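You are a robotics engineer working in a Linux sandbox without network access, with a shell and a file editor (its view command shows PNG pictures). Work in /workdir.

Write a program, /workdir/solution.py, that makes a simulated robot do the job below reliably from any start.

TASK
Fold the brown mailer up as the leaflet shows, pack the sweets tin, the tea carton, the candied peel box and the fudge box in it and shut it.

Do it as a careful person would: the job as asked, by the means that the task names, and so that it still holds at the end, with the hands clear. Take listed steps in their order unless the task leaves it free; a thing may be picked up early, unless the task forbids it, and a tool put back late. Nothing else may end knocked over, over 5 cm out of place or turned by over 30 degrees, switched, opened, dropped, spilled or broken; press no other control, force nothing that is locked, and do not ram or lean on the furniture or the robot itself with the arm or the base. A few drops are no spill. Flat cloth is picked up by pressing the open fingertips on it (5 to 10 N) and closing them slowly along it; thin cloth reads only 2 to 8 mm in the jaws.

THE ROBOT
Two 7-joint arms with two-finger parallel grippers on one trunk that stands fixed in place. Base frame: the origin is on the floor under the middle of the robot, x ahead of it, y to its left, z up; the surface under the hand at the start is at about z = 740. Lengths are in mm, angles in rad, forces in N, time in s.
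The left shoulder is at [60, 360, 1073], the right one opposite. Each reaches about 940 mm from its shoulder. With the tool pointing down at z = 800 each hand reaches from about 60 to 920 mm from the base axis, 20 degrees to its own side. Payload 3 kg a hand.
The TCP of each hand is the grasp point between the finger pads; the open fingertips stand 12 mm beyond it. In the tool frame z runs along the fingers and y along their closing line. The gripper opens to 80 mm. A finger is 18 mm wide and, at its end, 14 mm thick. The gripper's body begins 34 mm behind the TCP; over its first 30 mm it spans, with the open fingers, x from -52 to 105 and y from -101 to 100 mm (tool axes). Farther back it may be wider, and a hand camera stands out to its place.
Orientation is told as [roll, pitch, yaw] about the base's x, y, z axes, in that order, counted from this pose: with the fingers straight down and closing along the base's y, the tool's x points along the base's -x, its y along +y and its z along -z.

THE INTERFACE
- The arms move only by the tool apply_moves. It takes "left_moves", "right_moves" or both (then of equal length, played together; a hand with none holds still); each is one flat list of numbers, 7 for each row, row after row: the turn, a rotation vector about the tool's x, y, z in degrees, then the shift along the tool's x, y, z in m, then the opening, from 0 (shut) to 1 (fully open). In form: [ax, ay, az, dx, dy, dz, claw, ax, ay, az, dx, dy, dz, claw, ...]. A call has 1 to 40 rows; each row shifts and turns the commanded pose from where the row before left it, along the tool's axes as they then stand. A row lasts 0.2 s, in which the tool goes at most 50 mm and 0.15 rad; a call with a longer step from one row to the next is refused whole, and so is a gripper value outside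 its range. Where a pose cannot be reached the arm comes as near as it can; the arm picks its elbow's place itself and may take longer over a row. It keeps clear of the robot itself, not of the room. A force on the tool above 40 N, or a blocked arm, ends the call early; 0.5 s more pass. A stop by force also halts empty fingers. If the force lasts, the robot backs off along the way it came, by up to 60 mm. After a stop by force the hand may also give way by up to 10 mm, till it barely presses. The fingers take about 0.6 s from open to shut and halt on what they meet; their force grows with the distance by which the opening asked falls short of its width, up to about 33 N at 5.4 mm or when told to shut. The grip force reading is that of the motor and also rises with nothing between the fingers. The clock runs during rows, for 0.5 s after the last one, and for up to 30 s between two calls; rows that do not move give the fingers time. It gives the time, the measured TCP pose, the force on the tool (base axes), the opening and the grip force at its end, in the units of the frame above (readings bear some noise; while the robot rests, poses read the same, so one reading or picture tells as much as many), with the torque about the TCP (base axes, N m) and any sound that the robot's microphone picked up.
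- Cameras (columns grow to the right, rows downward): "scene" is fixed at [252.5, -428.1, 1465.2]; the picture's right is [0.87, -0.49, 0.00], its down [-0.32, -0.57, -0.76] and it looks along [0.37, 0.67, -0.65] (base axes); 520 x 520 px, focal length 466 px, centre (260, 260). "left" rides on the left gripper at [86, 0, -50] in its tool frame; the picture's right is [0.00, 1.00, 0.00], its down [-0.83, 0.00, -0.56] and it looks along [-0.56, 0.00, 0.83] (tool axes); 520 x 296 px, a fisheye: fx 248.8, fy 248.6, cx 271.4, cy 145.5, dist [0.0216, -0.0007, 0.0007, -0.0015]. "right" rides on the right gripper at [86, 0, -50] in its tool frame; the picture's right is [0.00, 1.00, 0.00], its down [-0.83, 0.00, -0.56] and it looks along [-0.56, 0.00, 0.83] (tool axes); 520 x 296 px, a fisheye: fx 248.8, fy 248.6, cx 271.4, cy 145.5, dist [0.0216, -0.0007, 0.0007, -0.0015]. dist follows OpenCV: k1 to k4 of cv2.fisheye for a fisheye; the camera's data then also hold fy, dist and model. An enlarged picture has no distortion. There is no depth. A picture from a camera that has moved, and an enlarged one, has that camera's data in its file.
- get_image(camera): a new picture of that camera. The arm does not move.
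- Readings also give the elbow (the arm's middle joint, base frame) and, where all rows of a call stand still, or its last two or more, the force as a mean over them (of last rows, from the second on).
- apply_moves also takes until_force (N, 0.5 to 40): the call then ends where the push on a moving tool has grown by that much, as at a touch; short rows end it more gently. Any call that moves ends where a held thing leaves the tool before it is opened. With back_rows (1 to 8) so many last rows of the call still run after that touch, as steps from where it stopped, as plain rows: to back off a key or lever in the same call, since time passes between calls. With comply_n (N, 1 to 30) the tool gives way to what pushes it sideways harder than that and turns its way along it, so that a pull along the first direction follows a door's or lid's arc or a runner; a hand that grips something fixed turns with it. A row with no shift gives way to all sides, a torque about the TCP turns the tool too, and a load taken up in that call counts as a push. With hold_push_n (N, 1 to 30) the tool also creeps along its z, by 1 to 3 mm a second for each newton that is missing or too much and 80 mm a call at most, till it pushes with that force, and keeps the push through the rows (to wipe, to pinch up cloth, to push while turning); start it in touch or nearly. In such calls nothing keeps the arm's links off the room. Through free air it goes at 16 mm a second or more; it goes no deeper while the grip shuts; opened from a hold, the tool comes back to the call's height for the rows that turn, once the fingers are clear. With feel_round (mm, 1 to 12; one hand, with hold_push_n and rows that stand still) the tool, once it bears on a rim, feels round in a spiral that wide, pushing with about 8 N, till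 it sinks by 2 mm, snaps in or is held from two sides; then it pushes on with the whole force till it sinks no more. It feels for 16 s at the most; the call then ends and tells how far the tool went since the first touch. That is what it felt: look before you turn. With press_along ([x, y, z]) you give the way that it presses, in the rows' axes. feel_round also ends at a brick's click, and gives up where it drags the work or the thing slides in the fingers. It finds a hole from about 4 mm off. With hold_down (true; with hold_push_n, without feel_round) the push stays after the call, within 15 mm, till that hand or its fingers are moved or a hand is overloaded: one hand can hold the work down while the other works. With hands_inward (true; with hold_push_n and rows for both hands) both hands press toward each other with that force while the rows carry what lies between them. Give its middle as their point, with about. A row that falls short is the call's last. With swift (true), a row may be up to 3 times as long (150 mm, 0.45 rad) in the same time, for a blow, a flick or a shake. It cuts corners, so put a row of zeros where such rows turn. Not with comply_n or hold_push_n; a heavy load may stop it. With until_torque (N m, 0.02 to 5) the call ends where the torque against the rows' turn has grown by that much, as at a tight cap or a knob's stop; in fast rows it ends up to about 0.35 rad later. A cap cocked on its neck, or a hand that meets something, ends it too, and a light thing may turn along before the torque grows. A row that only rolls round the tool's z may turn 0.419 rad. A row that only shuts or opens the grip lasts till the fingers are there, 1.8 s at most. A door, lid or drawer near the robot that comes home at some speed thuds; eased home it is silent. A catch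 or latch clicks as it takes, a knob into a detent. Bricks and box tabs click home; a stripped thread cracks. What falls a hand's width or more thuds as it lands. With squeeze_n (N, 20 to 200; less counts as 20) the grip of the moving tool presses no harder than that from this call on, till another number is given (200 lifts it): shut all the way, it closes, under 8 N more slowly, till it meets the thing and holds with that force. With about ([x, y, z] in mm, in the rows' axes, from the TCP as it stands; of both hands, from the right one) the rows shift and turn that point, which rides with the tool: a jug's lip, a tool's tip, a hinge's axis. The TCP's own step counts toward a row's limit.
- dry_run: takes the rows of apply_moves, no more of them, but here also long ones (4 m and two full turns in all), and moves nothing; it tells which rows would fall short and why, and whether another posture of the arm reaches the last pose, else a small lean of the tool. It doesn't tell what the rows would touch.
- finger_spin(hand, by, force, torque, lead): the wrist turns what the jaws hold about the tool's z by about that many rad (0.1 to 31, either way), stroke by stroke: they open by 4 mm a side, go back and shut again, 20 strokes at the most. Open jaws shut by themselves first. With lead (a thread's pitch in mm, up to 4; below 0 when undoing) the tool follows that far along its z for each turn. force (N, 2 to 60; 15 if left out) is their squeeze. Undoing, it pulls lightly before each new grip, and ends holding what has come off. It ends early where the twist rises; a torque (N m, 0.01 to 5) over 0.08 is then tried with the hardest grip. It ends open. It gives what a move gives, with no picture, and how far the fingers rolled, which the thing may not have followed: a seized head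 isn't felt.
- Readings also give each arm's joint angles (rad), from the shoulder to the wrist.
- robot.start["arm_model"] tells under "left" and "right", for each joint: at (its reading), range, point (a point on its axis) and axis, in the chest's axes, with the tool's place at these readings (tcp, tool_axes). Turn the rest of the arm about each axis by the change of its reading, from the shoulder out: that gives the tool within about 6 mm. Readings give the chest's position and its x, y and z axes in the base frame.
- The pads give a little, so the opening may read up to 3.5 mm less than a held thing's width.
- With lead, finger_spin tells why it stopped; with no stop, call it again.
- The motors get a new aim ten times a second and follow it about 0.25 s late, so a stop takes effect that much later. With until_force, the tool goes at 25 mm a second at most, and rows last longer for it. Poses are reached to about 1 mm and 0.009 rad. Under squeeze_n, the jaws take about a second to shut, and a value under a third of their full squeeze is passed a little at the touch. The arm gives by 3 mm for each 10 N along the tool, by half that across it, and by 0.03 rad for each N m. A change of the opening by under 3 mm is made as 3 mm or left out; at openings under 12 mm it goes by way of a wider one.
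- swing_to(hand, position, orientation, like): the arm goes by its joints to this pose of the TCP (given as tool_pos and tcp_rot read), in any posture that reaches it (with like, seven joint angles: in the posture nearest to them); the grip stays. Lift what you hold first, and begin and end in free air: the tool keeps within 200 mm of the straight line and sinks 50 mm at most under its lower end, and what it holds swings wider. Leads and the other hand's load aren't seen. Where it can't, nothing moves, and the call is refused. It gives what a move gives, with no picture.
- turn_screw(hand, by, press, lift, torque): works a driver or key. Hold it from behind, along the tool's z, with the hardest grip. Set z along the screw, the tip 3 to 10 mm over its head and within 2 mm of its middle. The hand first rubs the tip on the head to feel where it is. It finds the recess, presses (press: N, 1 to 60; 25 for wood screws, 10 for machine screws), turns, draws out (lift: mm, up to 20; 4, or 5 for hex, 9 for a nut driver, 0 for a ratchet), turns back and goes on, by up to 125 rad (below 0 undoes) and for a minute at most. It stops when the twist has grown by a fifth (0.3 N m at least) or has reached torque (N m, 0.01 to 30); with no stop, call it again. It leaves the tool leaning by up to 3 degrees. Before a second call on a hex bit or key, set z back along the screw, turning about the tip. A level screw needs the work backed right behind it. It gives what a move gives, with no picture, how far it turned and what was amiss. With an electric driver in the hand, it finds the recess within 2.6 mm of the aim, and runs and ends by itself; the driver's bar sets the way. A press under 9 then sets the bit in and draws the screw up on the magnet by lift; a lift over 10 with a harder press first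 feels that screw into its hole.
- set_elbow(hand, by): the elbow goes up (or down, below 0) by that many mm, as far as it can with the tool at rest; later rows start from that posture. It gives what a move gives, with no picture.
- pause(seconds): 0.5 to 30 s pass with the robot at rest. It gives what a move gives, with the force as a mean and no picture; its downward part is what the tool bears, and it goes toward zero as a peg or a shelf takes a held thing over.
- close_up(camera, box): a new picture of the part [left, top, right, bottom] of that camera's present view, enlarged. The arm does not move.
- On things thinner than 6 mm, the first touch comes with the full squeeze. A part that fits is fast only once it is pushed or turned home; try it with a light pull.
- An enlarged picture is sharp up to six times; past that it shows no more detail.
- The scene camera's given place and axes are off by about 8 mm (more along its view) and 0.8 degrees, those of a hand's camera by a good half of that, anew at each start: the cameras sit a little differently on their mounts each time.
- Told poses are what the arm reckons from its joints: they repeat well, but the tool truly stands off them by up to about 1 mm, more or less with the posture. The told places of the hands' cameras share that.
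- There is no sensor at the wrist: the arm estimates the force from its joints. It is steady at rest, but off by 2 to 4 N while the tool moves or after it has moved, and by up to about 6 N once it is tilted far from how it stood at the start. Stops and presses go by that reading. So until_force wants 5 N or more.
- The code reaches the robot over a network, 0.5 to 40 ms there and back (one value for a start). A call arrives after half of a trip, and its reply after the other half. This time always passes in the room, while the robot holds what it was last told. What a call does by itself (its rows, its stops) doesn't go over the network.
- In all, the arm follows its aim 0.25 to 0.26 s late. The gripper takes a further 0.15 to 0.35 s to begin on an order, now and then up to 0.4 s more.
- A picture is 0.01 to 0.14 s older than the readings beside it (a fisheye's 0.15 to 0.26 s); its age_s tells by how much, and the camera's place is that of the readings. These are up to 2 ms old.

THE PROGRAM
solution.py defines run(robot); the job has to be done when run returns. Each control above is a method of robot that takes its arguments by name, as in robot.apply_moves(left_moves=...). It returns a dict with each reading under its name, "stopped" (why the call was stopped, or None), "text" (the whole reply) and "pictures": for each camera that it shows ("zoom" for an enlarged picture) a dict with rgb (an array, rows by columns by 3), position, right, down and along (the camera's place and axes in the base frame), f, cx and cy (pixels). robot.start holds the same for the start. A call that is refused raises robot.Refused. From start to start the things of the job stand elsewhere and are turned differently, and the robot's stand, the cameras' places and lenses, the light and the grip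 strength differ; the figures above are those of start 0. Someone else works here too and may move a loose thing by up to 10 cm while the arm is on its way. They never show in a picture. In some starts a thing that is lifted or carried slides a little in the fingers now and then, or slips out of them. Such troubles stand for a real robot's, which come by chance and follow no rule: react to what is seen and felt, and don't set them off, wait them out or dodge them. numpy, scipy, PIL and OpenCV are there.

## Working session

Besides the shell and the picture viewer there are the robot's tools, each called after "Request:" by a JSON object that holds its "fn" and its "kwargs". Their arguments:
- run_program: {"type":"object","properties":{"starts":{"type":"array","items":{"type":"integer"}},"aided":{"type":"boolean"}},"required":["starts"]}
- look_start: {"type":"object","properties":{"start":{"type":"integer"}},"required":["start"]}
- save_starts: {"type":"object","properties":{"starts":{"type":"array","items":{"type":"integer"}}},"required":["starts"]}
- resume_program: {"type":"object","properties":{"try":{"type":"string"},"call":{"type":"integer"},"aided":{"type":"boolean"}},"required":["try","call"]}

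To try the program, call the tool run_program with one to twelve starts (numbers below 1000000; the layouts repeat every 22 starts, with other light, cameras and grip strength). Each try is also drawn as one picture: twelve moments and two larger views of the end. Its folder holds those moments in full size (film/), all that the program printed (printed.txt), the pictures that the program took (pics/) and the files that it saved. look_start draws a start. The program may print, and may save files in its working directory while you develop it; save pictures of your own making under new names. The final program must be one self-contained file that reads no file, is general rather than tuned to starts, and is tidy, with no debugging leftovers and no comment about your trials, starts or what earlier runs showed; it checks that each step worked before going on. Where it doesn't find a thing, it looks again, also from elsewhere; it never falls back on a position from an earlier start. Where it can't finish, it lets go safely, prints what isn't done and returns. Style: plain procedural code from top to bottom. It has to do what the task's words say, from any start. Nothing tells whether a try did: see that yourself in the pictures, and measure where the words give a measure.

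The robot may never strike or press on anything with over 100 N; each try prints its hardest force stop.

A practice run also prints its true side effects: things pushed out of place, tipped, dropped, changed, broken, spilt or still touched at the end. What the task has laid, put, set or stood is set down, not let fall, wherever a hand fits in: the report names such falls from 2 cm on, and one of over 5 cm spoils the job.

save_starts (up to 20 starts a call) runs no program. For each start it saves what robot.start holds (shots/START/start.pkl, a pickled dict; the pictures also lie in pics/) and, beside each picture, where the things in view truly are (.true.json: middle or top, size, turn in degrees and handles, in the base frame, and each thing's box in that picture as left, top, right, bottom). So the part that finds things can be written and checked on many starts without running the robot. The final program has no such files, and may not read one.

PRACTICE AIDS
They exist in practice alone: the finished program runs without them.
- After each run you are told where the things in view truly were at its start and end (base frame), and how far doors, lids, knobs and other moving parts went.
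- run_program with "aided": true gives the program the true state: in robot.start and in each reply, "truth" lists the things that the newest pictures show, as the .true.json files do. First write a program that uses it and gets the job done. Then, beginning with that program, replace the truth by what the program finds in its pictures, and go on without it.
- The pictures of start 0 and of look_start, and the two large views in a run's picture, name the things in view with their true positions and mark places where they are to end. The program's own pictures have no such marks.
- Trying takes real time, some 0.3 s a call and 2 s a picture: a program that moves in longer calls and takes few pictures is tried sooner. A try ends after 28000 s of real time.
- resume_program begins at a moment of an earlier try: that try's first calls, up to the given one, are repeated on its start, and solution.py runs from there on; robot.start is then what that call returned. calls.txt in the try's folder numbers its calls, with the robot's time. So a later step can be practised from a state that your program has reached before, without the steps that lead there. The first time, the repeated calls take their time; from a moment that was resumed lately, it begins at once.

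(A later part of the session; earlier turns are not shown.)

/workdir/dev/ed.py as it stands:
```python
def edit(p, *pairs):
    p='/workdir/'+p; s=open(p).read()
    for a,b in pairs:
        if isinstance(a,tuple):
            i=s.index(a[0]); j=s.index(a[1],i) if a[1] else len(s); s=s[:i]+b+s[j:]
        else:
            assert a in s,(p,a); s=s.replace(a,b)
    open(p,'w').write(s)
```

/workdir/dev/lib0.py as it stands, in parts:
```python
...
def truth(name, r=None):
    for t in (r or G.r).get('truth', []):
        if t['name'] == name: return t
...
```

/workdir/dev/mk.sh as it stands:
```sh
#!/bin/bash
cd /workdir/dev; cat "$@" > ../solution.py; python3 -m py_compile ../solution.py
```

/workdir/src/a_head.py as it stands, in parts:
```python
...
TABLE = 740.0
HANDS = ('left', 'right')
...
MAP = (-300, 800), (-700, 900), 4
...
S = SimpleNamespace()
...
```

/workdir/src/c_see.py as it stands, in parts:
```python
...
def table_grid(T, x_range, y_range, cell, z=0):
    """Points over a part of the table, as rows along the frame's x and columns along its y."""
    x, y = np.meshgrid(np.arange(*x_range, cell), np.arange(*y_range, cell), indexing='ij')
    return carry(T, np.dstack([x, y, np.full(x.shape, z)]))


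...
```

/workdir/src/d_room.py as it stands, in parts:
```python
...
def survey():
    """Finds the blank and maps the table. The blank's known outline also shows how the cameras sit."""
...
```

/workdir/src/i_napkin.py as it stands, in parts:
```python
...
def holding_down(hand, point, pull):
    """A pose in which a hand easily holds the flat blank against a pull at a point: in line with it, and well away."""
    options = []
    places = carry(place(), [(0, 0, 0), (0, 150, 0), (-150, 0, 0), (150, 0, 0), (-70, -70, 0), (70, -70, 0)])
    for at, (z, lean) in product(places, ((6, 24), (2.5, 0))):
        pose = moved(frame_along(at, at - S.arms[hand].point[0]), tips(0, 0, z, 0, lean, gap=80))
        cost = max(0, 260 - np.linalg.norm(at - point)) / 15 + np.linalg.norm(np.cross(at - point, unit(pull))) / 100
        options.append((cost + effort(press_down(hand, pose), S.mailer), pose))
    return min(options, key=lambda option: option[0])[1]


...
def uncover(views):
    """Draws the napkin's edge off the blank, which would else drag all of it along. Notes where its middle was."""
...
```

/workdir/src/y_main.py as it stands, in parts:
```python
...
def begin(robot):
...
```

View /workdir/pics/a.png

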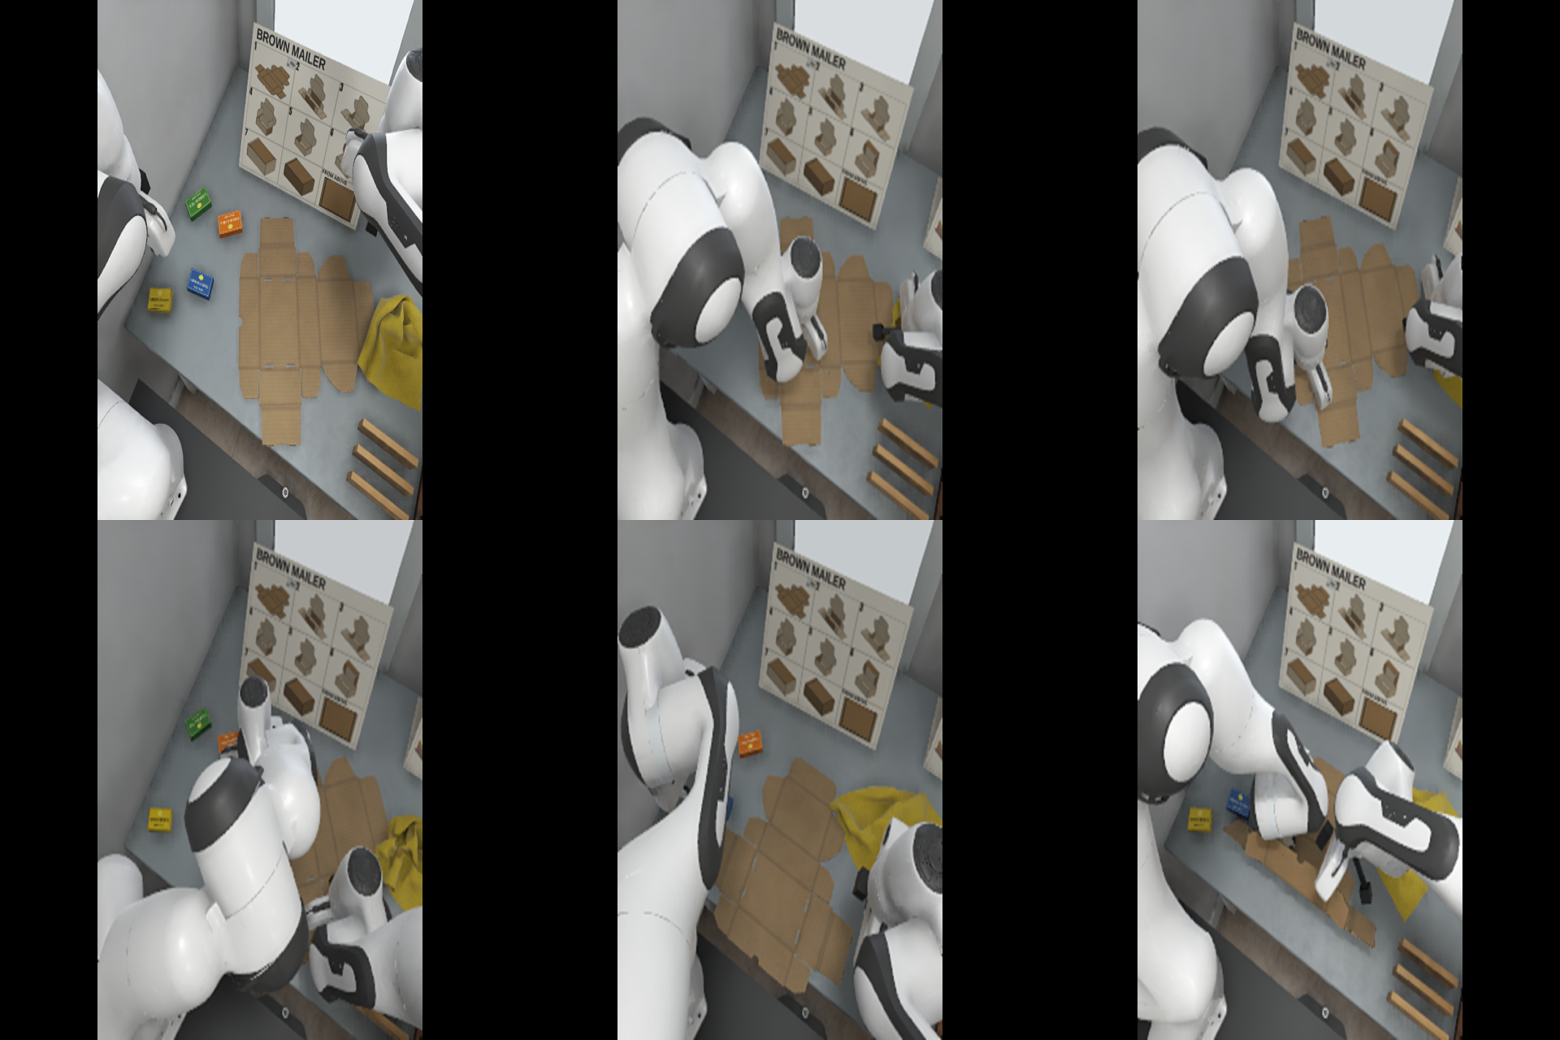

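```bash
cd /workdir && cat src/b_arms.py
```

```text
# ---------------------------------------------------------------- the arms

def load_arms(start):
    S.arms = {}
    for hand in HANDS:
        arm = SimpleNamespace(**{key: np.array(value, float) for key, value in start['arm_model'][hand].items()})
        arm.axis = unit(arm.axis)
        arm.cross = np.cross(np.eye(3), arm.axis[:, None])
        arm.tool_axes = Rotation.from_matrix(arm.tool_axes.T).as_matrix()
        arm.point, arm.tcp = arm.point + start['chest position'], arm.tcp + start['chest position']
        S.arms[hand] = arm


def forward(hand, joints):
    """For rows of joint angles: the tool's axes and place, and each joint's point and axis."""
    arm = S.arms[hand]
    angles = (joints - arm.at)[..., None, None]
    turns = np.eye(3) + np.sin(angles) * arm.cross + (1 - np.cos(angles)) * (arm.cross @ arm.cross)
    R, t = np.tile(np.eye(3), (len(joints), 1, 1)), np.zeros((len(joints), 3))
    points, axes = np.zeros((2, len(joints), 7, 3))
    for i in range(7):
        points[:, i], axes[:, i] = R @ arm.point[i] + t, R @ arm.axis[i]
        R = R @ turns[:, i]
        t = points[:, i] - R @ arm.point[i]
    tcp = R @ arm.tcp + t
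    slope = np.concatenate([np.cross(axes, tcp[:, None] - points) / 1000, axes], 2)
    return SimpleNamespace(R=R @ arm.tool_axes, tcp=tcp, points=points, axes=axes, slope=slope)


def follow(hand, joints, T, rounds=3):
    """Takes postures to a nearby pose by the least change. Gives them with their shape and what error is left."""
    for _ in range(rounds):
        shape = forward(hand, joints)
        error = np.c_[(T[:3, 3] - shape.tcp) / 1000, 0.5 * np.cross(shape.R, T[:3, :3], axis=-2).sum(2)]
        normal = shape.slope.transpose(0, 2, 1) @ shape.slope + 1e-4 * np.eye(6)
        joints = joints + np.clip((shape.slope @ np.linalg.solve(normal, error[..., None]))[..., 0], -0.5, 0.5)
    return joints, shape, np.linalg.norm(error, axis=1)


def postures(hand, T):
    """The arm's elbow-up postures for one pose."""
    arm = S.arms[hand]
    bearing = np.arctan2(*(T[:2, 3] - arm.point[0, :2])[::-1])
    roll = wrap(SIDE[hand] * (bearing - np.arctan2(-T[1, 0], -T[0, 0])) + np.pi / 4, 2 * np.pi) - np.pi / 4
    joints = np.tile([SIDE[hand] * bearing, 0.5, 0, 2.1, 0, 0.8, roll], (2, 1))
    shape = forward(hand, joints)
    for pose in dense([Pose(frame(shape.R[0], shape.tcp[0]), 0), Pose(T, 0)], 50, 0.15):
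        joints = follow(hand, joints, pose.T, 2)[0]
    low, high = arm.range.T
    found, way, going = [], np.outer((1, -1), np.eye(7)[0]), np.ones(2, bool)
    for _ in range(28):
        joints, shape, error = follow(hand, joints, T)
        going &= shape.points[:, 3, 2] > 1100
        turned = wrap(joints - (low + high) / 2, 2 * np.pi) + (low + high) / 2
        found += list(turned[going & (error < 3e-3) & (np.minimum(turned - low, high - turned) > 0.03).all(1)])
        idle = np.linalg.svd(shape.slope)[0][..., -1]
        way = idle * np.sign((idle * way).sum(1, keepdims=True))
        joints = joints + 0.25 * way
    return np.array(found).reshape(-1, 7)


def hand_balls(R, tcp, gap):
    """Balls that cover a hand: their middles and radii."""
    balls = [(0, k * (gap / 2 + out), up, radius) for k in (-1, 1) for out, up, radius in ((7, 10, 10), (13, 32, 14))]
    balls += [(0, y, up, radius) for y in (-76, -38, 0, 38, 76) for up, radius in ((73, 28), (100, 31))]
    balls += [(89, 0, 78, 24), (58, 0, 110, 22), (-41, 0, 76, 20), (-36, 36, 146, 30), (-36, -36, 146, 30)]
    balls = np.array(balls + [(0, 0, up, 48) for up in (160, 205, 255)])
    local = balls[:, :3] * (1, 1, -1) + (0, 0, 12)
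    return local @ np.swapaxes(R, -1, -2) + tcp[..., None, :], balls[:, 3]


def arm_balls(hand, shape):
    """Balls that cover an arm from the middle of its upper arm to its wrist."""
    shoulder, elbow, wrist = (shape.points[:, i] for i in (1, 3, 5))
    along, bracket = unit(elbow - wrist), SIDE[hand] * shape.axes[:, 5]
    balls = [((shoulder + 2 * elbow) / 3, 70), (elbow + 45 * shape.axes[:, 3], 68), (elbow - 45 * shape.axes[:, 3], 68)]
    balls += [(wrist + up * along + out * bracket, radius) for up, out, radius in (
        (300, 0, 62), (220, 0, 60), (150, 65, 42), (80, 82, 38), (0, 70, 52), (0, 0, 54))]
    return np.stack([ball[0] for ball in balls], 1), np.array([ball[1] for ball in balls], float)


def whole_arm(hand, shape, gap):
    parts = arm_balls(hand, shape), hand_balls(shape.R, shape.tcp, gap)
    return np.concatenate([part[0] for part in parts], 1), np.concatenate([part[1] for part in parts])


def joints_now(hand):
    return np.array([S.reply[f'{hand}_joint angles']])


def arm_now(hand):
    middles, radii = whole_arm(hand, forward(hand, joints_now(hand)), S.gap[hand])
    return middles[0], radii


def on_map(distance, points):
    """A map's values under the given points."""
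    cells = (seen_from(S.table, points)[..., :2] - (MAP[0][0], MAP[1][0])) / MAP[2] + 0.5
    return distance[tuple(np.moveaxis(np.clip(cells, 0, np.array(distance.shape) - 1).astype(int), -1, 0))]


def room_gap(points, layers=None):
    """How far points are from the wall and from what stands on the table."""
    gap = np.full(points.shape[:-1], 300.0)
    for height, distance in (layer for name, layer in S.layers.items() if not layers or name in layers):
        gap = np.minimum(gap, np.hypot(on_map(distance, points), np.maximum(0, points[..., 2] - TABLE - height)))
    return gap


def crowding(hand, mailer=None, company=True):
    """A function that tells for rows of balls how far they cut into the margin that all else should be given."""
    card = cKDTree(np.vstack([surface(state) for state in [mailer or S.mailer] + S.doubts]))
    others, other_radii = arm_now(OTHER[hand])

    def depth(middles, radii):
        gaps = [room_gap(middles), room_gap(middles, ['wall']) - radii / 3, card.query(middles)[0],
                middles[..., 2] - TABLE + 10]
        if company:
            gaps.append((np.linalg.norm(middles[..., None, :] - others, axis=-1) - other_radii).min(-1) - 18)
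        return np.maximum(0, 28 + radii - np.min(gaps, 0)).max(-1)
    return depth


def strain(hand, joints, path, depth):
    """For each starting posture, the worst that a path in the base frame asks of the arm. Under 1 is easy."""
    low, high = S.arms[hand].range.T
    worst = np.zeros(len(joints))
    for pose in path:
        before = joints
        joints, shape, error = follow(hand, joints, pose.T)
        elbow = shape.points[:, 3]
        inward = np.minimum(170 + SIDE[hand] * elbow[:, 1], 330 - np.hypot(elbow[:, 0], elbow[:, 1]))
        costs = (40 * (np.maximum(0, 0.3 - np.minimum(joints - low, high - joints)) ** 2).sum(1),
                 10 * np.maximum(0, np.abs(joints - before).max(1) - 0.2), 400 * np.maximum(0, error - 0.003),
                 10 * np.maximum(0, 0.75 - joints[:, 3]) ** 2,
                 (np.maximum(0, inward) / 70) ** 2, (np.maximum(0, 1130 - elbow[:, 2]) / 80) ** 2,
                 (np.maximum(0, -SIDE[hand] * elbow[:, 1] - 430) / 90) ** 2,
                 (depth(*arm_balls(hand, shape)) / 15) ** 2)
        worst = np.maximum(worst, sum(costs))
    return worst


def ranked_postures(hand, path, mailer=None, company=True):
    """The postures in which the arm can begin a path, each with its strain, the easiest first."""
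    poses = dense([moved(place(mailer), pose) for pose in path])
    joints = postures(hand, poses[0].T)
    if not len(joints):
        return []
    costs = strain(hand, joints, poses, crowding(hand, mailer, company))
    return sorted(zip(costs, joints), key=lambda option: option[0])


def ease(hand, path, mailer=None, company=True):
    options = ranked_postures(hand, path, mailer, company)
    return options[0][0] if options else np.inf


def measured(hand):
    R = Rotation.from_euler('xyz', S.reply[f'{hand}_tcp_rot']).as_matrix() @ DOWN
    return frame(R, S.reply[f'{hand}_tool_pos'])


def here(hand):
    """The pose that the hand was last told, in the mailer's frame."""
    return Pose(within(S.aim[hand]), S.gap[hand])


def wait(seconds):
    S.reply = S.robot.pause(seconds=seconds)


def row(a, b):
    change = np.linalg.inv(a.T) @ b.T
    spin = Rotation.from_matrix(change[:3, :3]).as_rotvec(degrees=True)
    return [float(v) for v in (*spin, *change[:3, 3] / 1000, np.clip(b.gap / 80, 0, 1))]


def move(paths, step=40, spin=0.14, touch=None):
    """Takes hands along their paths together, step mm a row. With touch (N), tells whether one met something."""
    poses = {hand: [Pose(S.aim[hand], S.gap[hand])] for hand in paths}
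    for i in range(max(map(len, paths.values()))):
        goals = {hand: moved(place(), path[min(i, len(path) - 1)]) for hand, path in paths.items()}
        count = max(steps_between(poses[hand][-1].T, goals[hand].T, step, spin) for hand in paths)
        for hand in paths:
            poses[hand] += between(poses[hand][-1], goals[hand], count)
    S.working = hand
    for first in range(0, len(poses[hand]) - 1, 40):
        part = {hand: poses[hand][first:first + 41] for hand in paths}
        rows = {f'{hand}_moves': sum(map(row, part[hand], part[hand][1:]), []) for hand in paths}
        S.reply = S.robot.apply_moves(**rows, **({'until_force': touch} if touch else {}))
        S.clicks += str(S.reply.get('heard')).count('click')
        for hand in paths:
            S.aim[hand], S.gap[hand] = part[hand][-1]
        if S.reply['stopped']:
            return halt(part)
        for hand in paths:
            short = np.linalg.norm(measured(hand)[:3, 3] - S.aim[hand][:3, 3])
            if short > 6 + 0.7 * np.linalg.norm(S.reply[f'{hand}_force']):
                S.aim[hand] = measured(hand)
                raise Trouble(f'the {hand} hand fell short by {short:.0f} mm')
    return False


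def halt(poses):
    """Takes note of where a call was stopped. A touch that was asked for is no trouble."""
    why = S.reply['stopped']
    touched = 'as was asked' in why
    for hand in HANDS:
        S.aim[hand] = measured(hand)
        if hand in poses:
            nearest = min(dense(poses[hand], 0.5), key=lambda p: np.linalg.norm((p.T - S.aim[hand])[:3, 3]))
            S.gap[hand] = nearest.gap
            if touched:
                S.aim[hand] = nearest.T
    if touched:
        return True
    raise (Slip if 'left the tool' in why else Trouble)(why.split(';')[0])


def grip(hand, gap=0):
    """Opens or shuts the fingers in place. Gives the opening that they reach."""
    move({hand: [opened(here(hand), gap)] * 2})
    return S.reply[f'{hand}_opening']


def climb(hand, joints, T, heights):
    """The postures that an arm takes as its tool goes straight up, and how far it can go."""
    steps = [joints]
    low, high = S.arms[hand].range.T
    for height in heights[1:]:
        joints, _, error = follow(hand, joints, frame(np.eye(3), (0, 0, height)) @ T)
        if error[0] > 0.004 or (np.minimum(joints - low, high - joints) < 0.05).any():
            break
        steps.append(joints)
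    return np.vstack(steps)


def detours(hand, start, end):
    """Postures by which an arm can go round something: part of the way there, raised and turned at the shoulder."""
    low, high = S.arms[hand].range.T
    vias = [start + part * (end - start) + (turned, -raised, 0, 0, 0, 0, 0)
            for part, turned, raised in product((0.3, 0.65, 1), (-0.35, 0, 0.35), (0.15, 0.35))]
    return [via for via in vias if (np.minimum(via - low, high - via) > 0.1).all()]


def routes(hand, goal, T, gap, depth):
    """Ways from here to a posture: up, across by the joints and down. Each with its cost, heights and postures."""
    heights = np.arange(0, 281, 40)
    ends = climb(hand, joints_now(hand), S.aim[hand], heights), climb(hand, goal[None], T, heights)
    near = [depth(*whole_arm(hand, forward(hand, end), width)) for end, width in zip(ends, (S.gap[hand], gap))]

    def rated(i, j, *via):
        stops = [ends[0][i], *via, ends[1][j]]
        across = np.vstack([np.linspace(a, b, 4 + int(np.abs(a - b).max() / 0.08)) for a, b in zip(stops, stops[1:])])
        worst = depth(*whole_arm(hand, forward(hand, across), S.gap[hand]))
        lifts = max(near[0][:i + 1].max(), near[1][:j + 1].max()) - max(near[0][0], near[1][0])
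        excess = max(0, lifts, (worst - np.linspace(near[0].min(), near[1].min(), len(across))).max())
        length = 0.02 * (i + j) + 0.04 * np.abs(np.diff(stops, axis=0)).sum() + len(via) / 2
        return (excess / 8) ** 2 + worst.mean() / 8 + length, heights[i], heights[j], stops[1:]

    pairs = list(product(range(0, len(ends[0]), 2), range(0, len(ends[1]), 2)))
    found = [rated(i, j) for i, j in pairs]
    cost, i, j = min((route[0], *pair) for route, pair in zip(found, pairs))
    return found + [rated(i, j, via) for via in detours(hand, ends[0][i], ends[1][j]) if cost > 1.5]


def swing(hand, joints, T=None):
    """Takes an arm by its joints to a posture, with the tool exactly at T if that is given."""
    if T is None:
        shape = forward(hand, joints[None])
        T = frame(shape.R[0], shape.tcp[0])
    S.reply = S.robot.swing_to(hand=hand, position=T[:3, 3].tolist(), like=joints.tolist(),
                               orientation=Rotation.from_matrix(T[:3, :3] @ DOWN).as_euler('xyz').tolist())
    S.aim[hand] = T
    if S.reply['stopped']:
        halt({})


def stage(hand, path, company=True, limit=12):
    """Brings a hand to the beginning of a path, in the posture that suits the whole of it."""
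    T, depth, refused = place() @ path[0].T, crowding(hand), []
    goals = [goal for goal in ranked_postures(hand, path, None, company)[:6] if goal[0] < limit]
    for _ in range(4):
        options = [(cost + route[0], *route[1:]) for cost, joints in goals
                   for route in routes(hand, joints, T, path[0].gap, depth)
                   if not any(np.allclose(route[-1][0], posture) for posture in refused)]
        cost, rise, drop, stops = min(options, key=lambda option: option[0], default=(np.inf, 0, 0, []))
        if cost > limit + 8:
            break
        if rise:
            move({hand: [shifted(here(hand), z=rise)]}, 48)
        try:
            for joints in stops[:-1]:
                swing(hand, joints)
            swing(hand, stops[-1], frame(np.eye(3), (0, 0, drop)) @ T)
        except S.robot.Refused:
            refused += stops
            continue
        if drop or S.gap[hand] != path[0].gap:
            move({hand: [opened(here(hand), path[0].gap), path[0]]}, 48)
        return
    raise NoWay(f'the {hand} hand has no clear way to its next place')
```

```bash
cd /workdir && cat src/e_strokes.py
```

```text
# ---------------------------------------------------------------- strokes

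def reach(hand, pose):
    """The stroke that brings a hand in from wherever it is."""
    return Stroke({hand: [pose]}, None)


def go(hand, step, *poses, **options):
    """A stroke of one hand, step mm a row."""
    return Stroke({hand: list(poses)}, step, **options)


def legs(strokes):
    """For each stroke that brings a hand in, by its number: the hand and all of its way from there on."""
    found, latest = {}, {}
    for i, stroke in enumerate(strokes):
        for hand, path in stroke.paths.items():
            if not stroke.step:
                found[i] = latest[hand] = hand, []
            latest[hand][1].extend(path)
    return found


def perform(stroke):
    spin = min(0.14, stroke.step / 100)
    hand, path = next(iter(stroke.paths.items()))
    try:
        if move(stroke.paths, stroke.step, spin, stroke.limit):
            raise Trouble(f'the {hand} hand has met something')
    except Slip:
        if stroke.holds:
            raise
        done = np.argmin([np.linalg.norm((pose.T - here(hand).T)[:3, 3]) for pose in path])
        move({name: poses[min(done, len(poses) - 1):] for name, poses in stroke.paths.items()}, stroke.step, spin)
    opening = S.reply[f'{hand}_opening']
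    if stroke.holds and not stroke.holds[0] < opening < stroke.holds[1]:
        raise Trouble(f'the {hand} fingers stand {opening:.1f} mm apart')
    if stroke.pause:
        wait(stroke.pause)


def play(strokes, company=True):
    """Plays strokes. Just before the first touch, it makes sure that the mailer is still in its place."""
    ways, rise, S.clicks = legs(strokes), dict.fromkeys(HANDS, 0), 0
    first = next(i for i, stroke in enumerate(strokes) if stroke.step)
    for i, stroke in enumerate(strokes):
        if i == first:
            confirm()
        if not stroke.step:
            stage(*ways[i], company)
        elif not (stroke.till_click and S.clicks > 1):
            perform(stroke._replace(paths={hand: [shifted(pose, z=rise[hand]) for pose in path]
                                           for hand, path in stroke.paths.items()}))
        if stroke.feels:
            rise = {hand: np.clip(measured(hand)[2, 3] - TABLE - 12, 0, 1.5) + 1.1 for hand in HANDS}


def back_off():
    """Sets what is held down on the table or lets go of the card, and draws the hands back along their fingers."""
    for hand in (S.working, OTHER[S.working]):
        for _ in range(2):
            try:
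                if S.holding == hand:
                    S.holding = None
                    if S.reply[f'{hand}_opening'] > 15:
                        if seen_from(S.table, S.aim[hand][:3, 3])[0] < 30:
                            move({hand: [S.source]}, 25)
                        move({hand: [shifted(here(hand), z=20 - here(hand).T[2, 3])]}, 3, touch=6)
                        grip(hand, min(80, S.reply[f'{hand}_opening'] + 7))
                if S.aim[hand][2, 3] < TABLE + 228:
                    if S.reply[f'{hand}_opening'] > S.gap[hand] + 1:
                        grip(hand, min(80, S.reply[f'{hand}_opening'] + 16))
                    move({hand: [backed(here(hand), 60)]}, 15)
                break
            except Trouble as trouble:
                print(f'While drawing back: {trouble}.')


def hinge(end, radius, angle):
    """Where the outer face of the front (end -1) or back wall (end 1) is, in y and z, so far from its crease."""
    c, s = cs(angle)
    return end * (59 + radius * c + 1.5 * s), 1.5 + radius * s - 1.5 * c


def press_down(hand, pose, pull=0):
    return [reach(hand, shifted(pose, z=80)), go(hand, 25, shifted(pose, z=5)),
            go(hand, 3, shifted(pose, 0, -pull, -5))]


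def lift_off(hand, pose):
    return [go(hand, 30, shifted(pose, z=80))]


def take_hold(hand, pose, gap=50, holds=CARD):
    return [reach(hand, opened(backed(pose, 65), gap)), go(hand, 30, opened(pose, gap)),
            go(hand, 30, pose, pose, holds=holds)]


def let_go(hand, pose, gap=45):
    pose = opened(pose, gap)
    return [go(hand, 30, pose, pose, backed(pose, 65))]


def on_flap(hand):
    """Open fingertips on the flat side flap, to hold the mailer in place."""
    return tips(SIDE[hand] * 200, 0, 0.5, SIDE[hand] * 90, gap=80)


def front_wall_strokes(hand, state):
    """One hand holds the base down. The other lifts the front wall where it juts over the table's edge."""
    other = OTHER[hand]
    hold = tips(SIDE[other] * 25, 20, 6.7, 180, -24, gap=80)

    def finger(angle, feed=0):
        lean = np.interp(angle, (0, 60, 130), (12, 15, 32))
        c, s = cs(lean)
        y, z = np.add(hinge(-1, 61.5 - feed, angle), (12 * s, -12 * c)) if angle < 90 - lean else hinge(-1, 49.5, angle)
        return tips(SIDE[hand] * 38, y - 9 * c, z - 9 * s, 0, lean)

    now = state.get('front wall', 0)
    if now < 25:
        beside = shifted(finger(0, -6), z=-1)
        start = [reach(hand, shifted(beside, 0, -6, 90)), go(hand, 25, shifted(beside, 0, -4, 17)), go(hand, 4, beside),
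                 go(hand, 2, finger(0, 2), finger(6, 4), finger(15, 4)), go(hand, 4, finger(25, 4), finger(35, 4))]
    else:
        start = [reach(hand, shifted(finger(now), 0, -25, 80)), go(hand, 25, shifted(finger(now), 0, -15))]
    rising = [finger(angle, np.interp(angle, (45, 85), (4, 0))) for angle in range(45, 146, 10) if angle > now]
    return [*press_down(other, hold, 2), *start, go(hand, 8, *rising, finger(148)),
            go(hand, 3, finger(158), pause=4),
            go(hand, 15, *map(finger, range(150, 69, -20))), *lift_off(hand, finger(70)), *lift_off(other, hold)]


def front_grip(hand, angle=90, x=55, height=44):
    """The fingers on the upper part of the raised front wall."""
    c, s = cs(angle)
    return tips(SIDE[hand] * x, -59 - height * c, 1.5 + height * s, SIDE[hand] * 90, 90 - angle, SIDE[hand] * 20)


def slide_grip(hand):
    """The fingers on the front wall; once the box is packed, on a side wall and leaning away from the lid's flaps."""
    return tips(SIDE[hand] * 88.5, -30, 48, 0, 32) if S.packed else front_grip(hand, 90, 25)


def slide_strokes(hand, spots):
    """Draws the mailer along the table by one of its walls."""
    poses = [moved(within(flat(*where)) @ tilt(S.mailer), slide_grip(hand)) for where in spots]
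    gap, holds = (34, DOUBLE_WALL) if S.packed else (40, CARD)
    return [*take_hold(hand, poses[0], gap, holds), go(hand, 20, *poses, holds=holds), *let_go(hand, poses[-1], 30)]


def back_crease_strokes(hand, state):
    """Breaks the back crease by tipping the base up. That lifts the lid enough for a finger to get under it."""
    other, side = OTHER[hand], SIDE[hand]
    hold = tips(side * 55, 137, 5.8, side * 90, 0, side * 18, 80)
    tipped = [moved(pivot((0, 59, 1.5), rx(-angle)), front_grip(other, np.interp(angle, (0, 40, 60), (90, 76, 74))))
              for angle in np.linspace(0, 58, 7)]
    return [*press_down(hand, hold, 2), *take_hold(other, tipped[0]),
            go(other, 15, *tipped[1:], pause=3, holds=CARD), go(other, 15, *tipped[:0:-1], holds=CARD),
            *let_go(other, tipped[1]), *lift_off(hand, hold)]


def back_wall_strokes(hand, state):
    """One hand holds the base flat. The other gets under the lid's rim and takes the back wall well past upright."""
    other, side, now = OTHER[hand], SIDE[hand], state.get('back wall', 0)

    def finger(y, z, lean=0):
        c, s = cs(lean)
        return tips(side * 30, y + 9 * c, z - 9 * s, 0, -lean)

    def under_rim(angle):
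        y, z = hinge(1, 232, angle)
        low = np.interp(angle, (8, 15, 35, 60), (20, 20, 12, 16))
        return finger(y, max(4, z - low), np.interp(angle, (10, 40), (0, 8)))

    behind = [finger(*hinge(1, radius, angle), lean) for radius, angle, lean in (
        (220, 72, 8), (217, 90, 8), (217, 105, 10), (215, 118, 20), (200, 128, 28), (140, 133, 28), (85, 136, 28),
        (85, 141, 25))]
    first = finger(302, 4) if now < 25 else shifted(under_rim(now), 0, 20, -12)
    rising = [under_rim(angle) for angle in (5, 10, 15, 20, 25, 30, 37, 45, 55, 65) if angle > now or now < 25]
    return [*press_down(other, on_flap(other)),
            reach(hand, shifted(first, 0, -8, 100)), go(hand, 35, shifted(first, z=76), first),
            go(hand, 12, *rising, under_rim(75)), go(hand, 22, *behind[1:-1]), go(hand, 5, behind[-1], pause=4),
            go(hand, 30, *behind[-3::-1]), *lift_off(hand, behind[0]), *lift_off(other, on_flap(other))]


def ear_pose(side, end, angle, wall, radius, z, yaw, lean, roll, gap):
    """One finger of the hand against the outer face of an ear that is folded to this angle."""
    R = rz(side * yaw) @ rx(lean) @ ry(-side * roll) @ rz(90) @ DOWN
    (c, s), (ca, sa) = cs(wall), cs(angle)
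    up, out, across = np.array([(0, end * c, s), (0, end * s, -c), (side, 0, 0)])
    normal = sa * across + ca * out
    facing = normal @ R
    point = (side * 90, end * 59, 0) + radius * (ca * across - sa * out) + (z - 1.5) * up
    point += normal * (1.5 + 9 * abs(facing[0]) + 7 * abs(facing[1]) + 8 * max(0, facing[2]))
    point[2] = z
    return Pose(frame(R, point - R[:, 1] * np.sign(R[:2, 1] @ (side, 1)) * (gap / 2 + 7) - 12 * R[:, 2]), gap)


def back_ear_strokes(hand):
    side = SIDE[hand]

    def finger(angle):
        return ear_pose(side, 1, angle, *(np.interp(angle, (-20, 20, 40, 60, 80, 100, 135), values) for values in (
            (77, 88, 88, 86, 84, 82, 80), (46, 44, 44, 44, 44, 44, 44), (35, 36, 37, 37, 37, 37, 36),
            (60, 54, 45, 34, 28, 22, 15), (33, 32, 30, 25, 20, 15, 14), (-2, -6, -10, -17, -18, -17, -15))), 80)

    return [reach(hand, shifted(finger(-20), side * 60, 0, 110)), go(hand, 40, shifted(finger(-20), side * 22, 0, 40)),
            go(hand, 15, finger(-20)), go(hand, 11, *map(finger, (*range(-10, 41, 10), *range(55, 136, 16))), pause=4),
            go(hand, 20, *map(finger, (120, 103, 87, 70)), backed(finger(70), 60))]


def front_ear_strokes(hand):
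    """The finger first pushes low down. Else the wall would tip and the ear's edge dig into the side flap."""
    def finger(angle):
        wall, radius, z, roll, gap = (np.interp(angle, (-45, 4, 38, 55, 89, 140), values) for values in (
            (88, 90, 90, 89, 88, 84), (45, 45, 44, 42, 42, 42), (22, 19, 20, 25, 30, 30), (10, 19, 19, 17, 10, 10),
            (0, 0, 0, 20, 80, 80)))
        return ear_pose(SIDE[hand], -1, angle, wall, radius, z, 90, 10, roll, gap)

    return [reach(hand, backed(finger(-48), 70)), go(hand, 30, finger(-48)),
            go(hand, 12, *map(finger, range(-30, 141, 17)), pause=4),
            go(hand, 20, *map(finger, (125, 107, 88, 70)), backed(finger(70), 70))]


def ear_strokes(hand, state):
    """Pushes the ears of one side in that are still out, while the other hand holds the mailer."""
    other = OTHER[hand]
    strokes = press_down(other, on_flap(other))
    for ear, make in (('back ear', back_ear_strokes), ('front ear', front_ear_strokes)):
        if state.get(f'{hand} {ear}', 0) < EAR[0]:
            strokes += make(hand)
    return strokes + lift_off(other, on_flap(other))


def side_wall_strokes(hand, state):
    """The other hand tips the mailer by its tuck, so that this one gets under the flap and rolls it over the ears.

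    A flap that is bent over already is raised by the outer finger and folded down by the inner one.
    """
    other, side = OTHER[hand], SIDE[hand]
    back = np.clip(state.get('back wall', 0), 62, 91)

    def tuck(angle, gap=0, down=0):
        y, z = hinge(1, 212 - down, angle)
        return tips(-side * 42, y - 1.5, z, -side * 90, max(angle - 90, -8), -side * 25, gap)

    def face(x, z, gap=0, low=22, lean=15):
        (c, s), out = cs(lean), 14 + gap / 2
        return tips(side * (x + out * c - low * s), -8, z - out * s - low * c, 0, 0, side * lean, gap)

    def arc(angle, gap, low=10, lean=15):
        c, s = cs(angle)
        return face(93 + 126 * c + 1.5 * s, 1.5 + 126 * s, gap, low, lean)

    def astride(x, z, gap):
        return tips(side * (x + gap / 2), -8, z, gap=gap)

    def pinch(x, lean, gap=0):
        c, s = cs(lean)
        return tips(side * (x - 9 * s), -8, 37 - 9 * c, 0, 0, side * lean, gap)

    def beneath(angle, gap=80):
        (c, s), (cl, sl) = cs(angle), cs(35)
        x, z = 93 + 63 * c + 3 * s - gap / 2 * cl - 7 * sl, 1.5 + 63 * s + gap / 2 * sl - 7 * cl
        return tips(side * x, -8, z, 0, 0, side * 35, gap)

    def front(y, z=52):
        return tips(side * 70, y, z, 0, 5, side * 15)

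    taken, hold = tuck(max(back, 82)), tuck(91, 0, 2)
    half_tipped, tipped = (moved(pivot((-side * 93, 0, 0), ry(-side * angle)), hold) for angle in (9, 18))
    strokes = [reach(other, backed(tuck(back, 70), 60)), go(other, 30, tuck(back, 70)),
               go(other, 20, opened(taken, 6), taken, taken, taken, holds=CARD),
               go(other, 10, shifted(taken, z=-2), hold, holds=CARD)]
    if state.get('front wall', 0) < 87:
        strokes += [reach(hand, front(-100, 110)), go(hand, 30, front(-95)), go(hand, 6, front(-68.5), pause=1),
                    go(hand, 30, front(-90), front(-100, 110))]
    if state.get(f'{hand} wall top', 0) + state.get(f'{hand} inner wall', 0) < 65:
        strokes += [reach(hand, face(228, 170)),
                    go(other, 25, tipped, holds=CARD), go(hand, 25, face(222, 90)), go(hand, 8, face(207, 90)),
                    Stroke({other: [half_tipped, hold], hand: [face(199, 88), face(186, 86)]}, 10, holds=CARD),
                    go(hand, 12, arc(50, 10, 16), arc(60, 25), arc(70, 44, 14, 8), arc(80, 44, 18, 0),
                       astride(109, 110, 44)),
                    go(hand, 8, astride(92, 106, 48), astride(76, 97, 54), astride(62, 84, 56), astride(60, 73, 52)),
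                    go(hand, 6, astride(68, 65, 46), astride(65, 59, 46))]
    else:
        angles = np.linspace(np.clip(state[f'{hand} outer wall'] - 12, 14, 70), 90, 6)
        strokes += [reach(hand, shifted(beneath(angles[0]), side * 25, 0, 110)),
                    go(hand, 20, shifted(beneath(angles[0]), side * 14)),
                    go(hand, 8, *map(beneath, angles), *(beneath(90, gap) for gap in (68, 56, 46, 46))),
                    go(hand, 8, astride(52, 58, 46))]
    rocking = go(hand, 40, *(pinch(89.5, lean) for lean in (8, 0, -5, -10) for _ in range(4)), till_click=True)
    return [*strokes, go(hand, 6, astride(62, 42, 44), astride(67.5, 27, 44)),
            go(hand, 40, *[pinch(84, -10, 30)] * 2, *[pinch(88, -10)] * 4, holds=DOUBLE_WALL), *[rocking] * 3,
            go(hand, 20, *[pinch(89.5, -10, 30)] * 3, pinch(89.5, -5, 30), astride(74.5, 110, 30)),
            *let_go(other, hold, 40)]


def over_slot(side, z, gap=0):
    """The hand over one half of the box, with a thing's underside at the height z. It leans away from the lid."""
    return moved(frame(ry(-7 * side), (34 * side, 3, z)), tips(0, 0, 10, 0, 16, 0, gap))


def filling_strokes(hand, state):
    """How a hand moves in the box, by which to judge where the box should stand for packing."""
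    path = [over_slot(half * SIDE[hand], z, 45) for half, z in ((1, 90), (1, 10), (1, 90), (-1, 90), (-1, 10))]
    return [reach(hand, path[0]), go(hand, 30, *path[1:])]


def tuck_grip(hand, angle=0, down=2.5, lean=8):
    """The fingers on the tuck of the upright lid, turned about the tuck's crease."""
    pose = tips(SIDE[hand] * (lean - 23), 60.3, 212 - down, SIDE[hand] * 90, 0, SIDE[hand] * lean)
    return moved(pivot((0, 60.3, 179.5 - down), rx(angle)), pose)


def wing_strokes(hand, state):
    """One finger pushes the wing round; then the fingers pinch it against the lid, so that it stays folded."""
    other, side = OTHER[hand], SIDE[hand]

    def pad(x, y, gap=55):
        return tips(side * x, y + gap / 2, 135, side * 90, 0, side * 60, gap)

    def push(angle):
        (c, s), radius = cs(angle), np.interp(angle, (90, 120), (43, 48))
        return pad(86.5 + radius * c + 1.5 * s, 60 - radius * s + 1.5 * c + np.interp(angle, (75, 105), (14, 0)))

    def pinch(angle, slack=0):
        c, s = cs(180 - angle)
        gap = 1.5 + (23.5 * s + 1.5) / c
        return pad(63, 61.5 - gap, gap + slack)

    tuck = max(0, state.get('tuck', 0) - 10)
    taken = moved(pivot((0, 60, 64.5), rx(state.get('lid', 0))), tuck_grip(other, tuck, 0, 28))
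    hold = tuck_grip(other, min(tuck, 40), lean=28)
    return [*take_hold(other, taken), go(other, 10, hold),
            reach(hand, pad(190, 100)), go(hand, 30, pad(130, 90)), go(hand, 10, *map(push, range(0, 121, 15))),
            go(hand, 8, pinch(130, 6), pinch(145, 1), pinch(155), *[pinch(165)] * 3, pause=4),
            go(hand, 15, pinch(130, 10), push(120), push(100), push(80), pad(150, 25)),
            go(hand, 30, shifted(pad(150, 25), side * 50, 0, 70)), *let_go(other, hold)]


def tuck_strokes(hand, state):
    angles = np.linspace(max(0, state.get('tuck', 0) - 5), 92, 7)
    return [*take_hold(hand, tuck_grip(hand, angles[0], 0)),
            go(hand, 12, *(tuck_grip(hand, angle) for angle in angles), pause=4, holds=CARD),
            go(hand, 12, tuck_grip(hand, 75), tuck_grip(hand, 55, 0)), *let_go(hand, tuck_grip(hand, 55, 0), 40)]


def lid_strokes(hand, state):
    """The fingers straddle the tuck's crease, steer the tuck in behind the front wall and press the lid home.

    The other hand bears on the top edge of a side wall meanwhile, so that the box stays in place.
    """
    other, side = OTHER[hand], SIDE[hand]

    def cap(tuck):
        c, s = cs(tuck)
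        gap = 57 * s - 2
        return tips(0, 74 - gap / 2, 181 + 57 * c, side * 90, gap=gap)

    def straddle(lid, tuck, on_tuck, on_lid, slack=0):
        (c, s), (ct, st) = cs(lid), cs(tuck)
        along, inward = np.array([(-s, c), (-c, -s)])
        crease = (60, 64.5) + 115 * along
        front = crease + on_tuck * (ct * along + st * inward) + 1.5 * (st * along - ct * inward)
        rear = crease - on_lid * along - (1.5 + slack) * inward
        y, z = rear - front
        return tips(0, *(front + rear) / 2, side * 90, np.degrees(np.arctan2(z, y)), 0, np.hypot(y, z))

    def push(lid, on_lid, lean, gap):
        (c, s), (cl, sl) = cs(lid), cs(lean)
        y, z = 60 - (115 - on_lid) * s + 1.5 * c, 64.5 + (115 - on_lid) * c + 1.5 * s
        return tips(0, y - gap / 2 * cl, z - gap / 2 * sl, side * 90, lean, 0, gap)

    now, home = state.get('lid', 0), push(91.5, 38, 0, 80)
    if now > 65:
        return [*press_down(hand, shifted(push(now, 38, 0, 80), z=8))[:2], go(hand, 5, home, pause=1, limit=16),
                *lift_off(hand, home)]
    over, *bending = (moved(pivot((0, 60, 64.5), rx(now)), pose) for pose in (
        shifted(cap(32), z=45), *map(cap, (32, 45, 60, 75, 90)),
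        straddle(0, 103, 46, 9, 12), straddle(0, 108, 43, 13, 8), straddle(0, 114, 40, 14)))
    closing = [straddle(*values) for values in (
        (20, 114, 39, 22), (30, 114, 37, 27), (40, 114, 36, 31), (52, 116, 34, 35), (60, 116, 32, 38),
        (66, 114, 30, 40), (70, 112, 27, 40)) if values[0] > now]
    closing += [push(74, 38, 18, 55), push(80, 38, 10, 70), push(86, 38, 3, 80), home]
    hold = tips(-side * 95, 0, 65, -side * 90, 0, -side * 36, 70)
    return [*press_down(other, hold), reach(hand, over), go(hand, 30, bending[0]),
            go(hand, 8, *bending[1:], *closing, pause=1, limit=16), *lift_off(hand, home), *lift_off(other, hold)]


# The leaflet's steps: how each is done, which hands can do it, and the creases that it folds.
EAR = 71, 80, 135
STEPS = [Step('raising the front wall', front_wall_strokes, HANDS, {'front wall': (72, 90, 130)}),
         Step('breaking the back crease', back_crease_strokes, HANDS, {'back wall': (6, 13, 90)}),
         Step('raising the back wall', back_wall_strokes, HANDS, {'back wall': (60, 78, 120)}),
         *(Step(f'folding the {hand} ears in', ear_strokes, [hand], {f'{hand} back ear': EAR, f'{hand} front ear': EAR})
           for hand in HANDS),
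         *(Step(f'rolling the {hand} side wall over', side_wall_strokes, [hand], {f'{hand} outer wall': (80, 90, 90)})
           for hand in HANDS),
         Step('packing the goods', filling_strokes, HANDS, {}),
         *(Step(f'folding the {hand} wing', wing_strokes, [hand], {f'{hand} wing': (85, 94, 130)}) for hand in HANDS),
         Step('folding the tuck', tuck_strokes, HANDS, {'tuck': (36, 52, 110)}),
         Step('shutting the lid', lid_strokes, HANDS, {'lid': (84, 90, 90), 'tuck': (75, 90, 99)})]


def side_wall(hand, *angles):
    return dict(zip((f'{hand} outer wall', f'{hand} wall top', f'{hand} inner wall'), angles))


def after(step, state):
    """The state in which a step should leave the mailer. A side wall holds its ears and their walls square."""
    state = {**state, **{crease: usual for crease, (_, usual, _) in step.creases.items()}}
    if step.strokes is side_wall_strokes:
        hand = step.hands[0]
        state.update({**side_wall(hand, 90, 80, 100), f'{hand} back ear': 90, f'{hand} front ear': 90,
                      'front wall': 89, 'back wall': 90})
    return state


def outcomes(step):
    """The states in which a step may have left the mailer. A side wall that is not latched springs half open."""
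    states = [after(step, S.mailer), S.mailer]
    if step.strokes is side_wall_strokes and S.clicks < 2:
        states += [{**S.mailer, **side_wall(step.hands[0], 50, *bends)} for bends in ((37, 9), (40, 36), (52, 56))]
    return states


def held_square(state):
    """The creases that latched side walls hold, so that their angles need no fitting."""
    hands = [hand for hand in HANDS if state.get(f'{hand} wall top', 0) > 60 and state[f'{hand} outer wall'] > 80]
    parts = [f'{hand} {part}' for hand in hands for part in ('outer wall', 'front ear', 'back ear')]
    return parts + ['front wall', 'back wall'] * (len(hands) == 2)
```

```bash
cd /workdir && cp solution.py dev/sol_118.py && cat mk.sh && cat dev/s_unc.py && grep -n "feels" solution.py && grep -n "def tips" -A8 solution.py && sed -n 1,60p dev/tail0.py
```

```text
#!/bin/bash
cd /workdir; cat src/[a-y]_*.py > solution.py; for f in "$@"; do cat dev/$f.py >> solution.py; done; python3 -m py_compile solution.py

_fn = find_napkin
def find_napkin(views):
    c = table_grid(S.table, *MAP)[_fn(views)]; t = S.robot.truth.get('linen napkin', {})
    print('napkin', S.robot.n, len(c), c.mean(0).round()[:2] if len(c) else '', t.get('centre', t.get('top'))); return _fn(views)
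def main(robot):
    begin(robot)
    try:
        uncover(survey()); print('uncovered', S.robot.n)
        bring_to_edge(); print('edge', S.robot.n)
        put_napkin_back()
    except Trouble as t: print(t)
70:Stroke = namedtuple('Stroke', 'paths step pause holds limit till_click feels', defaults=(0, None, None, False, False))
1032:        if stroke.feels:
1594:    def both(step, T, *offsets, feels=False):
1596:                       for hand, finger in fingers.items()}, step, feels=feels)
1600:            both(15, [np.eye(4)], (14, 10), (14, 3)), both(0.7, [np.eye(4)], (14, -1), feels=True),
217:def tips(x, y, z, yaw=0, tx=0, ty=0, gap=0):
218-    """A hand's pose by the middle between its fingertips, in the mailer's frame.
219-
220-    At yaw 0 its camera is toward the front and the fingers close along x; tx leans it to the front, ty to the right.
221-    """
222-    R = rx(tx) @ ry(ty) @ rz(yaw + 90) @ DOWN
223-    return Pose(frame(R, np.array([x, y, z]) - 12 * R[:, 2]), gap)
224-
225-


# ---- development only
import pickle, time, traceback
np.set_printoptions(precision=1, suppress=True, linewidth=200)
class Spy:
    def __init__(s, robot):
        s.r = robot; s.start = robot.start; s.Refused = robot.Refused; s.truth = {}; s.fresh = {}; s.n = 0; s.shots = []; s.states = {}; s.note(robot.start)
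    def note(s, r):
        for t in r.get('truth', []): s.truth[t['name']] = t
    def __getattr__(s, name):
        def call(**kw):
            s.n += 1
            try: r = getattr(s.r, name)(**kw)
            except s.Refused as e: s.n -= 1; print('REFUSED', name, str(e)[:120]); raise
            s.note(r)
            if r.get('stopped') and 'as was asked' not in r['stopped']: print('   STOP', s.n, name, r['stopped'][:90])
            for k in r:
                if 'leant' in k and name not in ('get_image', 'close_up'): print('   LEANT', s.n, k)
            if name in ('get_image', 'close_up'):
                for t in r.get('truth') or []: s.fresh[t['name']] = t
                s.shots.append(dict(n=s.n, camera=kw['camera'], picture=list(r['pictures'].values())[0], truth=r.get('truth'), reply={k: v for k, v in S.reply.items() if k not in ('pictures', 'text', 'truth')}, gap=dict(S.gap), mailer=dict(getattr(S, 'mailer', {})), tag=getattr(S, 'tag', ''), mounts=dict(S.mounts), goods=dict(getattr(S, 'goods', {}))))
            else: s.fresh = {}
            open('log.txt', 'a').write(f'{s.n} {name} ' + repr({k: v for k, v in r.items() if k not in ('pictures', 'truth', 'text')}) + '\n')
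            return r
        return call
def short(st):
    return f"({st['x']:.1f},{st['y']:.1f},{st['yaw']:.1f}) " + ' '.join(f"{''.join(w[0] for w in k.split())}={v:.0f}" for k, v in st.items() if k in PANELS and abs(v) > 2.5)
def off_truth():
    T = S.robot.fresh
    if 'brown mailer' not in T: return ''
    t = T['brown mailer']; d = seen_from(flat(*t['centre'][:2], t['yaw']), place()[:3, 3])
    out = f" | off {d[0]:.1f},{d[1]:.1f},{wrap(S.mailer['yaw'] - t['yaw']):.1f}" + (f" tilt {t['tilt']}" if t['tilt'] else '')
    for k, v in T.items():
        c = k[13:].replace('lid wing', 'wing').replace('tuck flap', 'tuck')
        if 'now' in v and c in PANELS and abs(v['now'] - S.mailer.get(c, 0)) > 7: out += f" {''.join(w[0] for w in c.split())}!{v['now']:.0f}"
    return out
_move, _locate, _fold, _run, _survey = move, locate, fold, run, survey
def move(paths, step=40, spin=0.14, touch=None):
    r = _move(paths, step, spin, touch)
    for h in paths:
        f = np.linalg.norm(S.reply[f'{h}_force'])
        if f > 27: print(f'   force {h} {f:.0f} at call {S.robot.n}')
    return r
def locate(views, guesses, creases=()):
    q = _locate(views, guesses, creases)
    full = f"[{S.robot.n} t={S.reply['clock']:.0f}] q{q:.2f} {short(S.mailer)} c{S.clicks} {off_truth()}"
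    open('looks.txt', 'a').write(f'{len(views)} ' + full + '\n')
    if len(views) > 2: print(f"[{S.robot.n}] q{q:.2f}", *(f'{S.mailer[c]:.0f}' for c in creases), spot(S.mailer).round() if not creases else '', f'c{S.clicks}' if S.clicks else '', off_truth())
    return q
def survey():
    V = _survey(); print(f"[{S.robot.n}] survey", short(S.mailer), off_truth(), {k[:3]: tuple(spot(v).round().astype(int).tolist()) for k, v in S.goods.items()}); return V
def fold(number):
    S.tag = STEPS[number].name; print(f'--{number}@{S.robot.n}', end=' ')
    S.robot.states[S.robot.n] = pickle.dumps((number, {k: v for k, v in vars(S).items() if k not in ('robot', 'reply', 'source')}))
    _fold(number)
def run(robot):
    spy = Spy(robot); t0 = time.time()
    try: globals().get('main', _run)(spy)
    except Exception: print([l.strip() for l in traceback.format_exc().splitlines() if '^' not in l and '~' not in l][-5:])
```

```bash
cd /workdir && python3 - <<'E'
import sys; sys.path.insert(0,'dev')
from ed import edit
edit('src/i_napkin.py', ("((6, 24), (2.5, 0))", "((8.2, 24), (3, 0))"))
E
cat > dev/s_unc2.py <<'E'

_fn, _mv2 = find_napkin, move
def find_napkin(views):
    c = table_grid(S.table, *MAP)[_fn(views)]; t = S.robot.truth.get('linen napkin', {})
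    print('napkin', S.robot.n, len(c), c.mean(0).round()[:2] if len(c) else '', t.get('centre', t.get('top'))); return _fn(views)
def move(paths, step=40, spin=0.14, touch=None):
    r = _mv2(paths, step, spin, touch)
    if min(S.aim[h][2, 3] for h in HANDS) < TABLE + 25: print('  ', S.robot.n, step, *(f"{h[0]} z{S.reply[h + '_tool_pos'][2]:.1f} f{np.array(S.reply[h + '_force']).round().astype(int)} o{S.reply[h + '_opening']:.0f}" for h in HANDS))
    return r
def main(robot):
    begin(robot)
    try:
        uncover(survey()); print('uncovered', S.robot.n)
    except Trouble as t: print(t)
E
./mk.sh tail0 s_unc2
```

```text
(no output)
```

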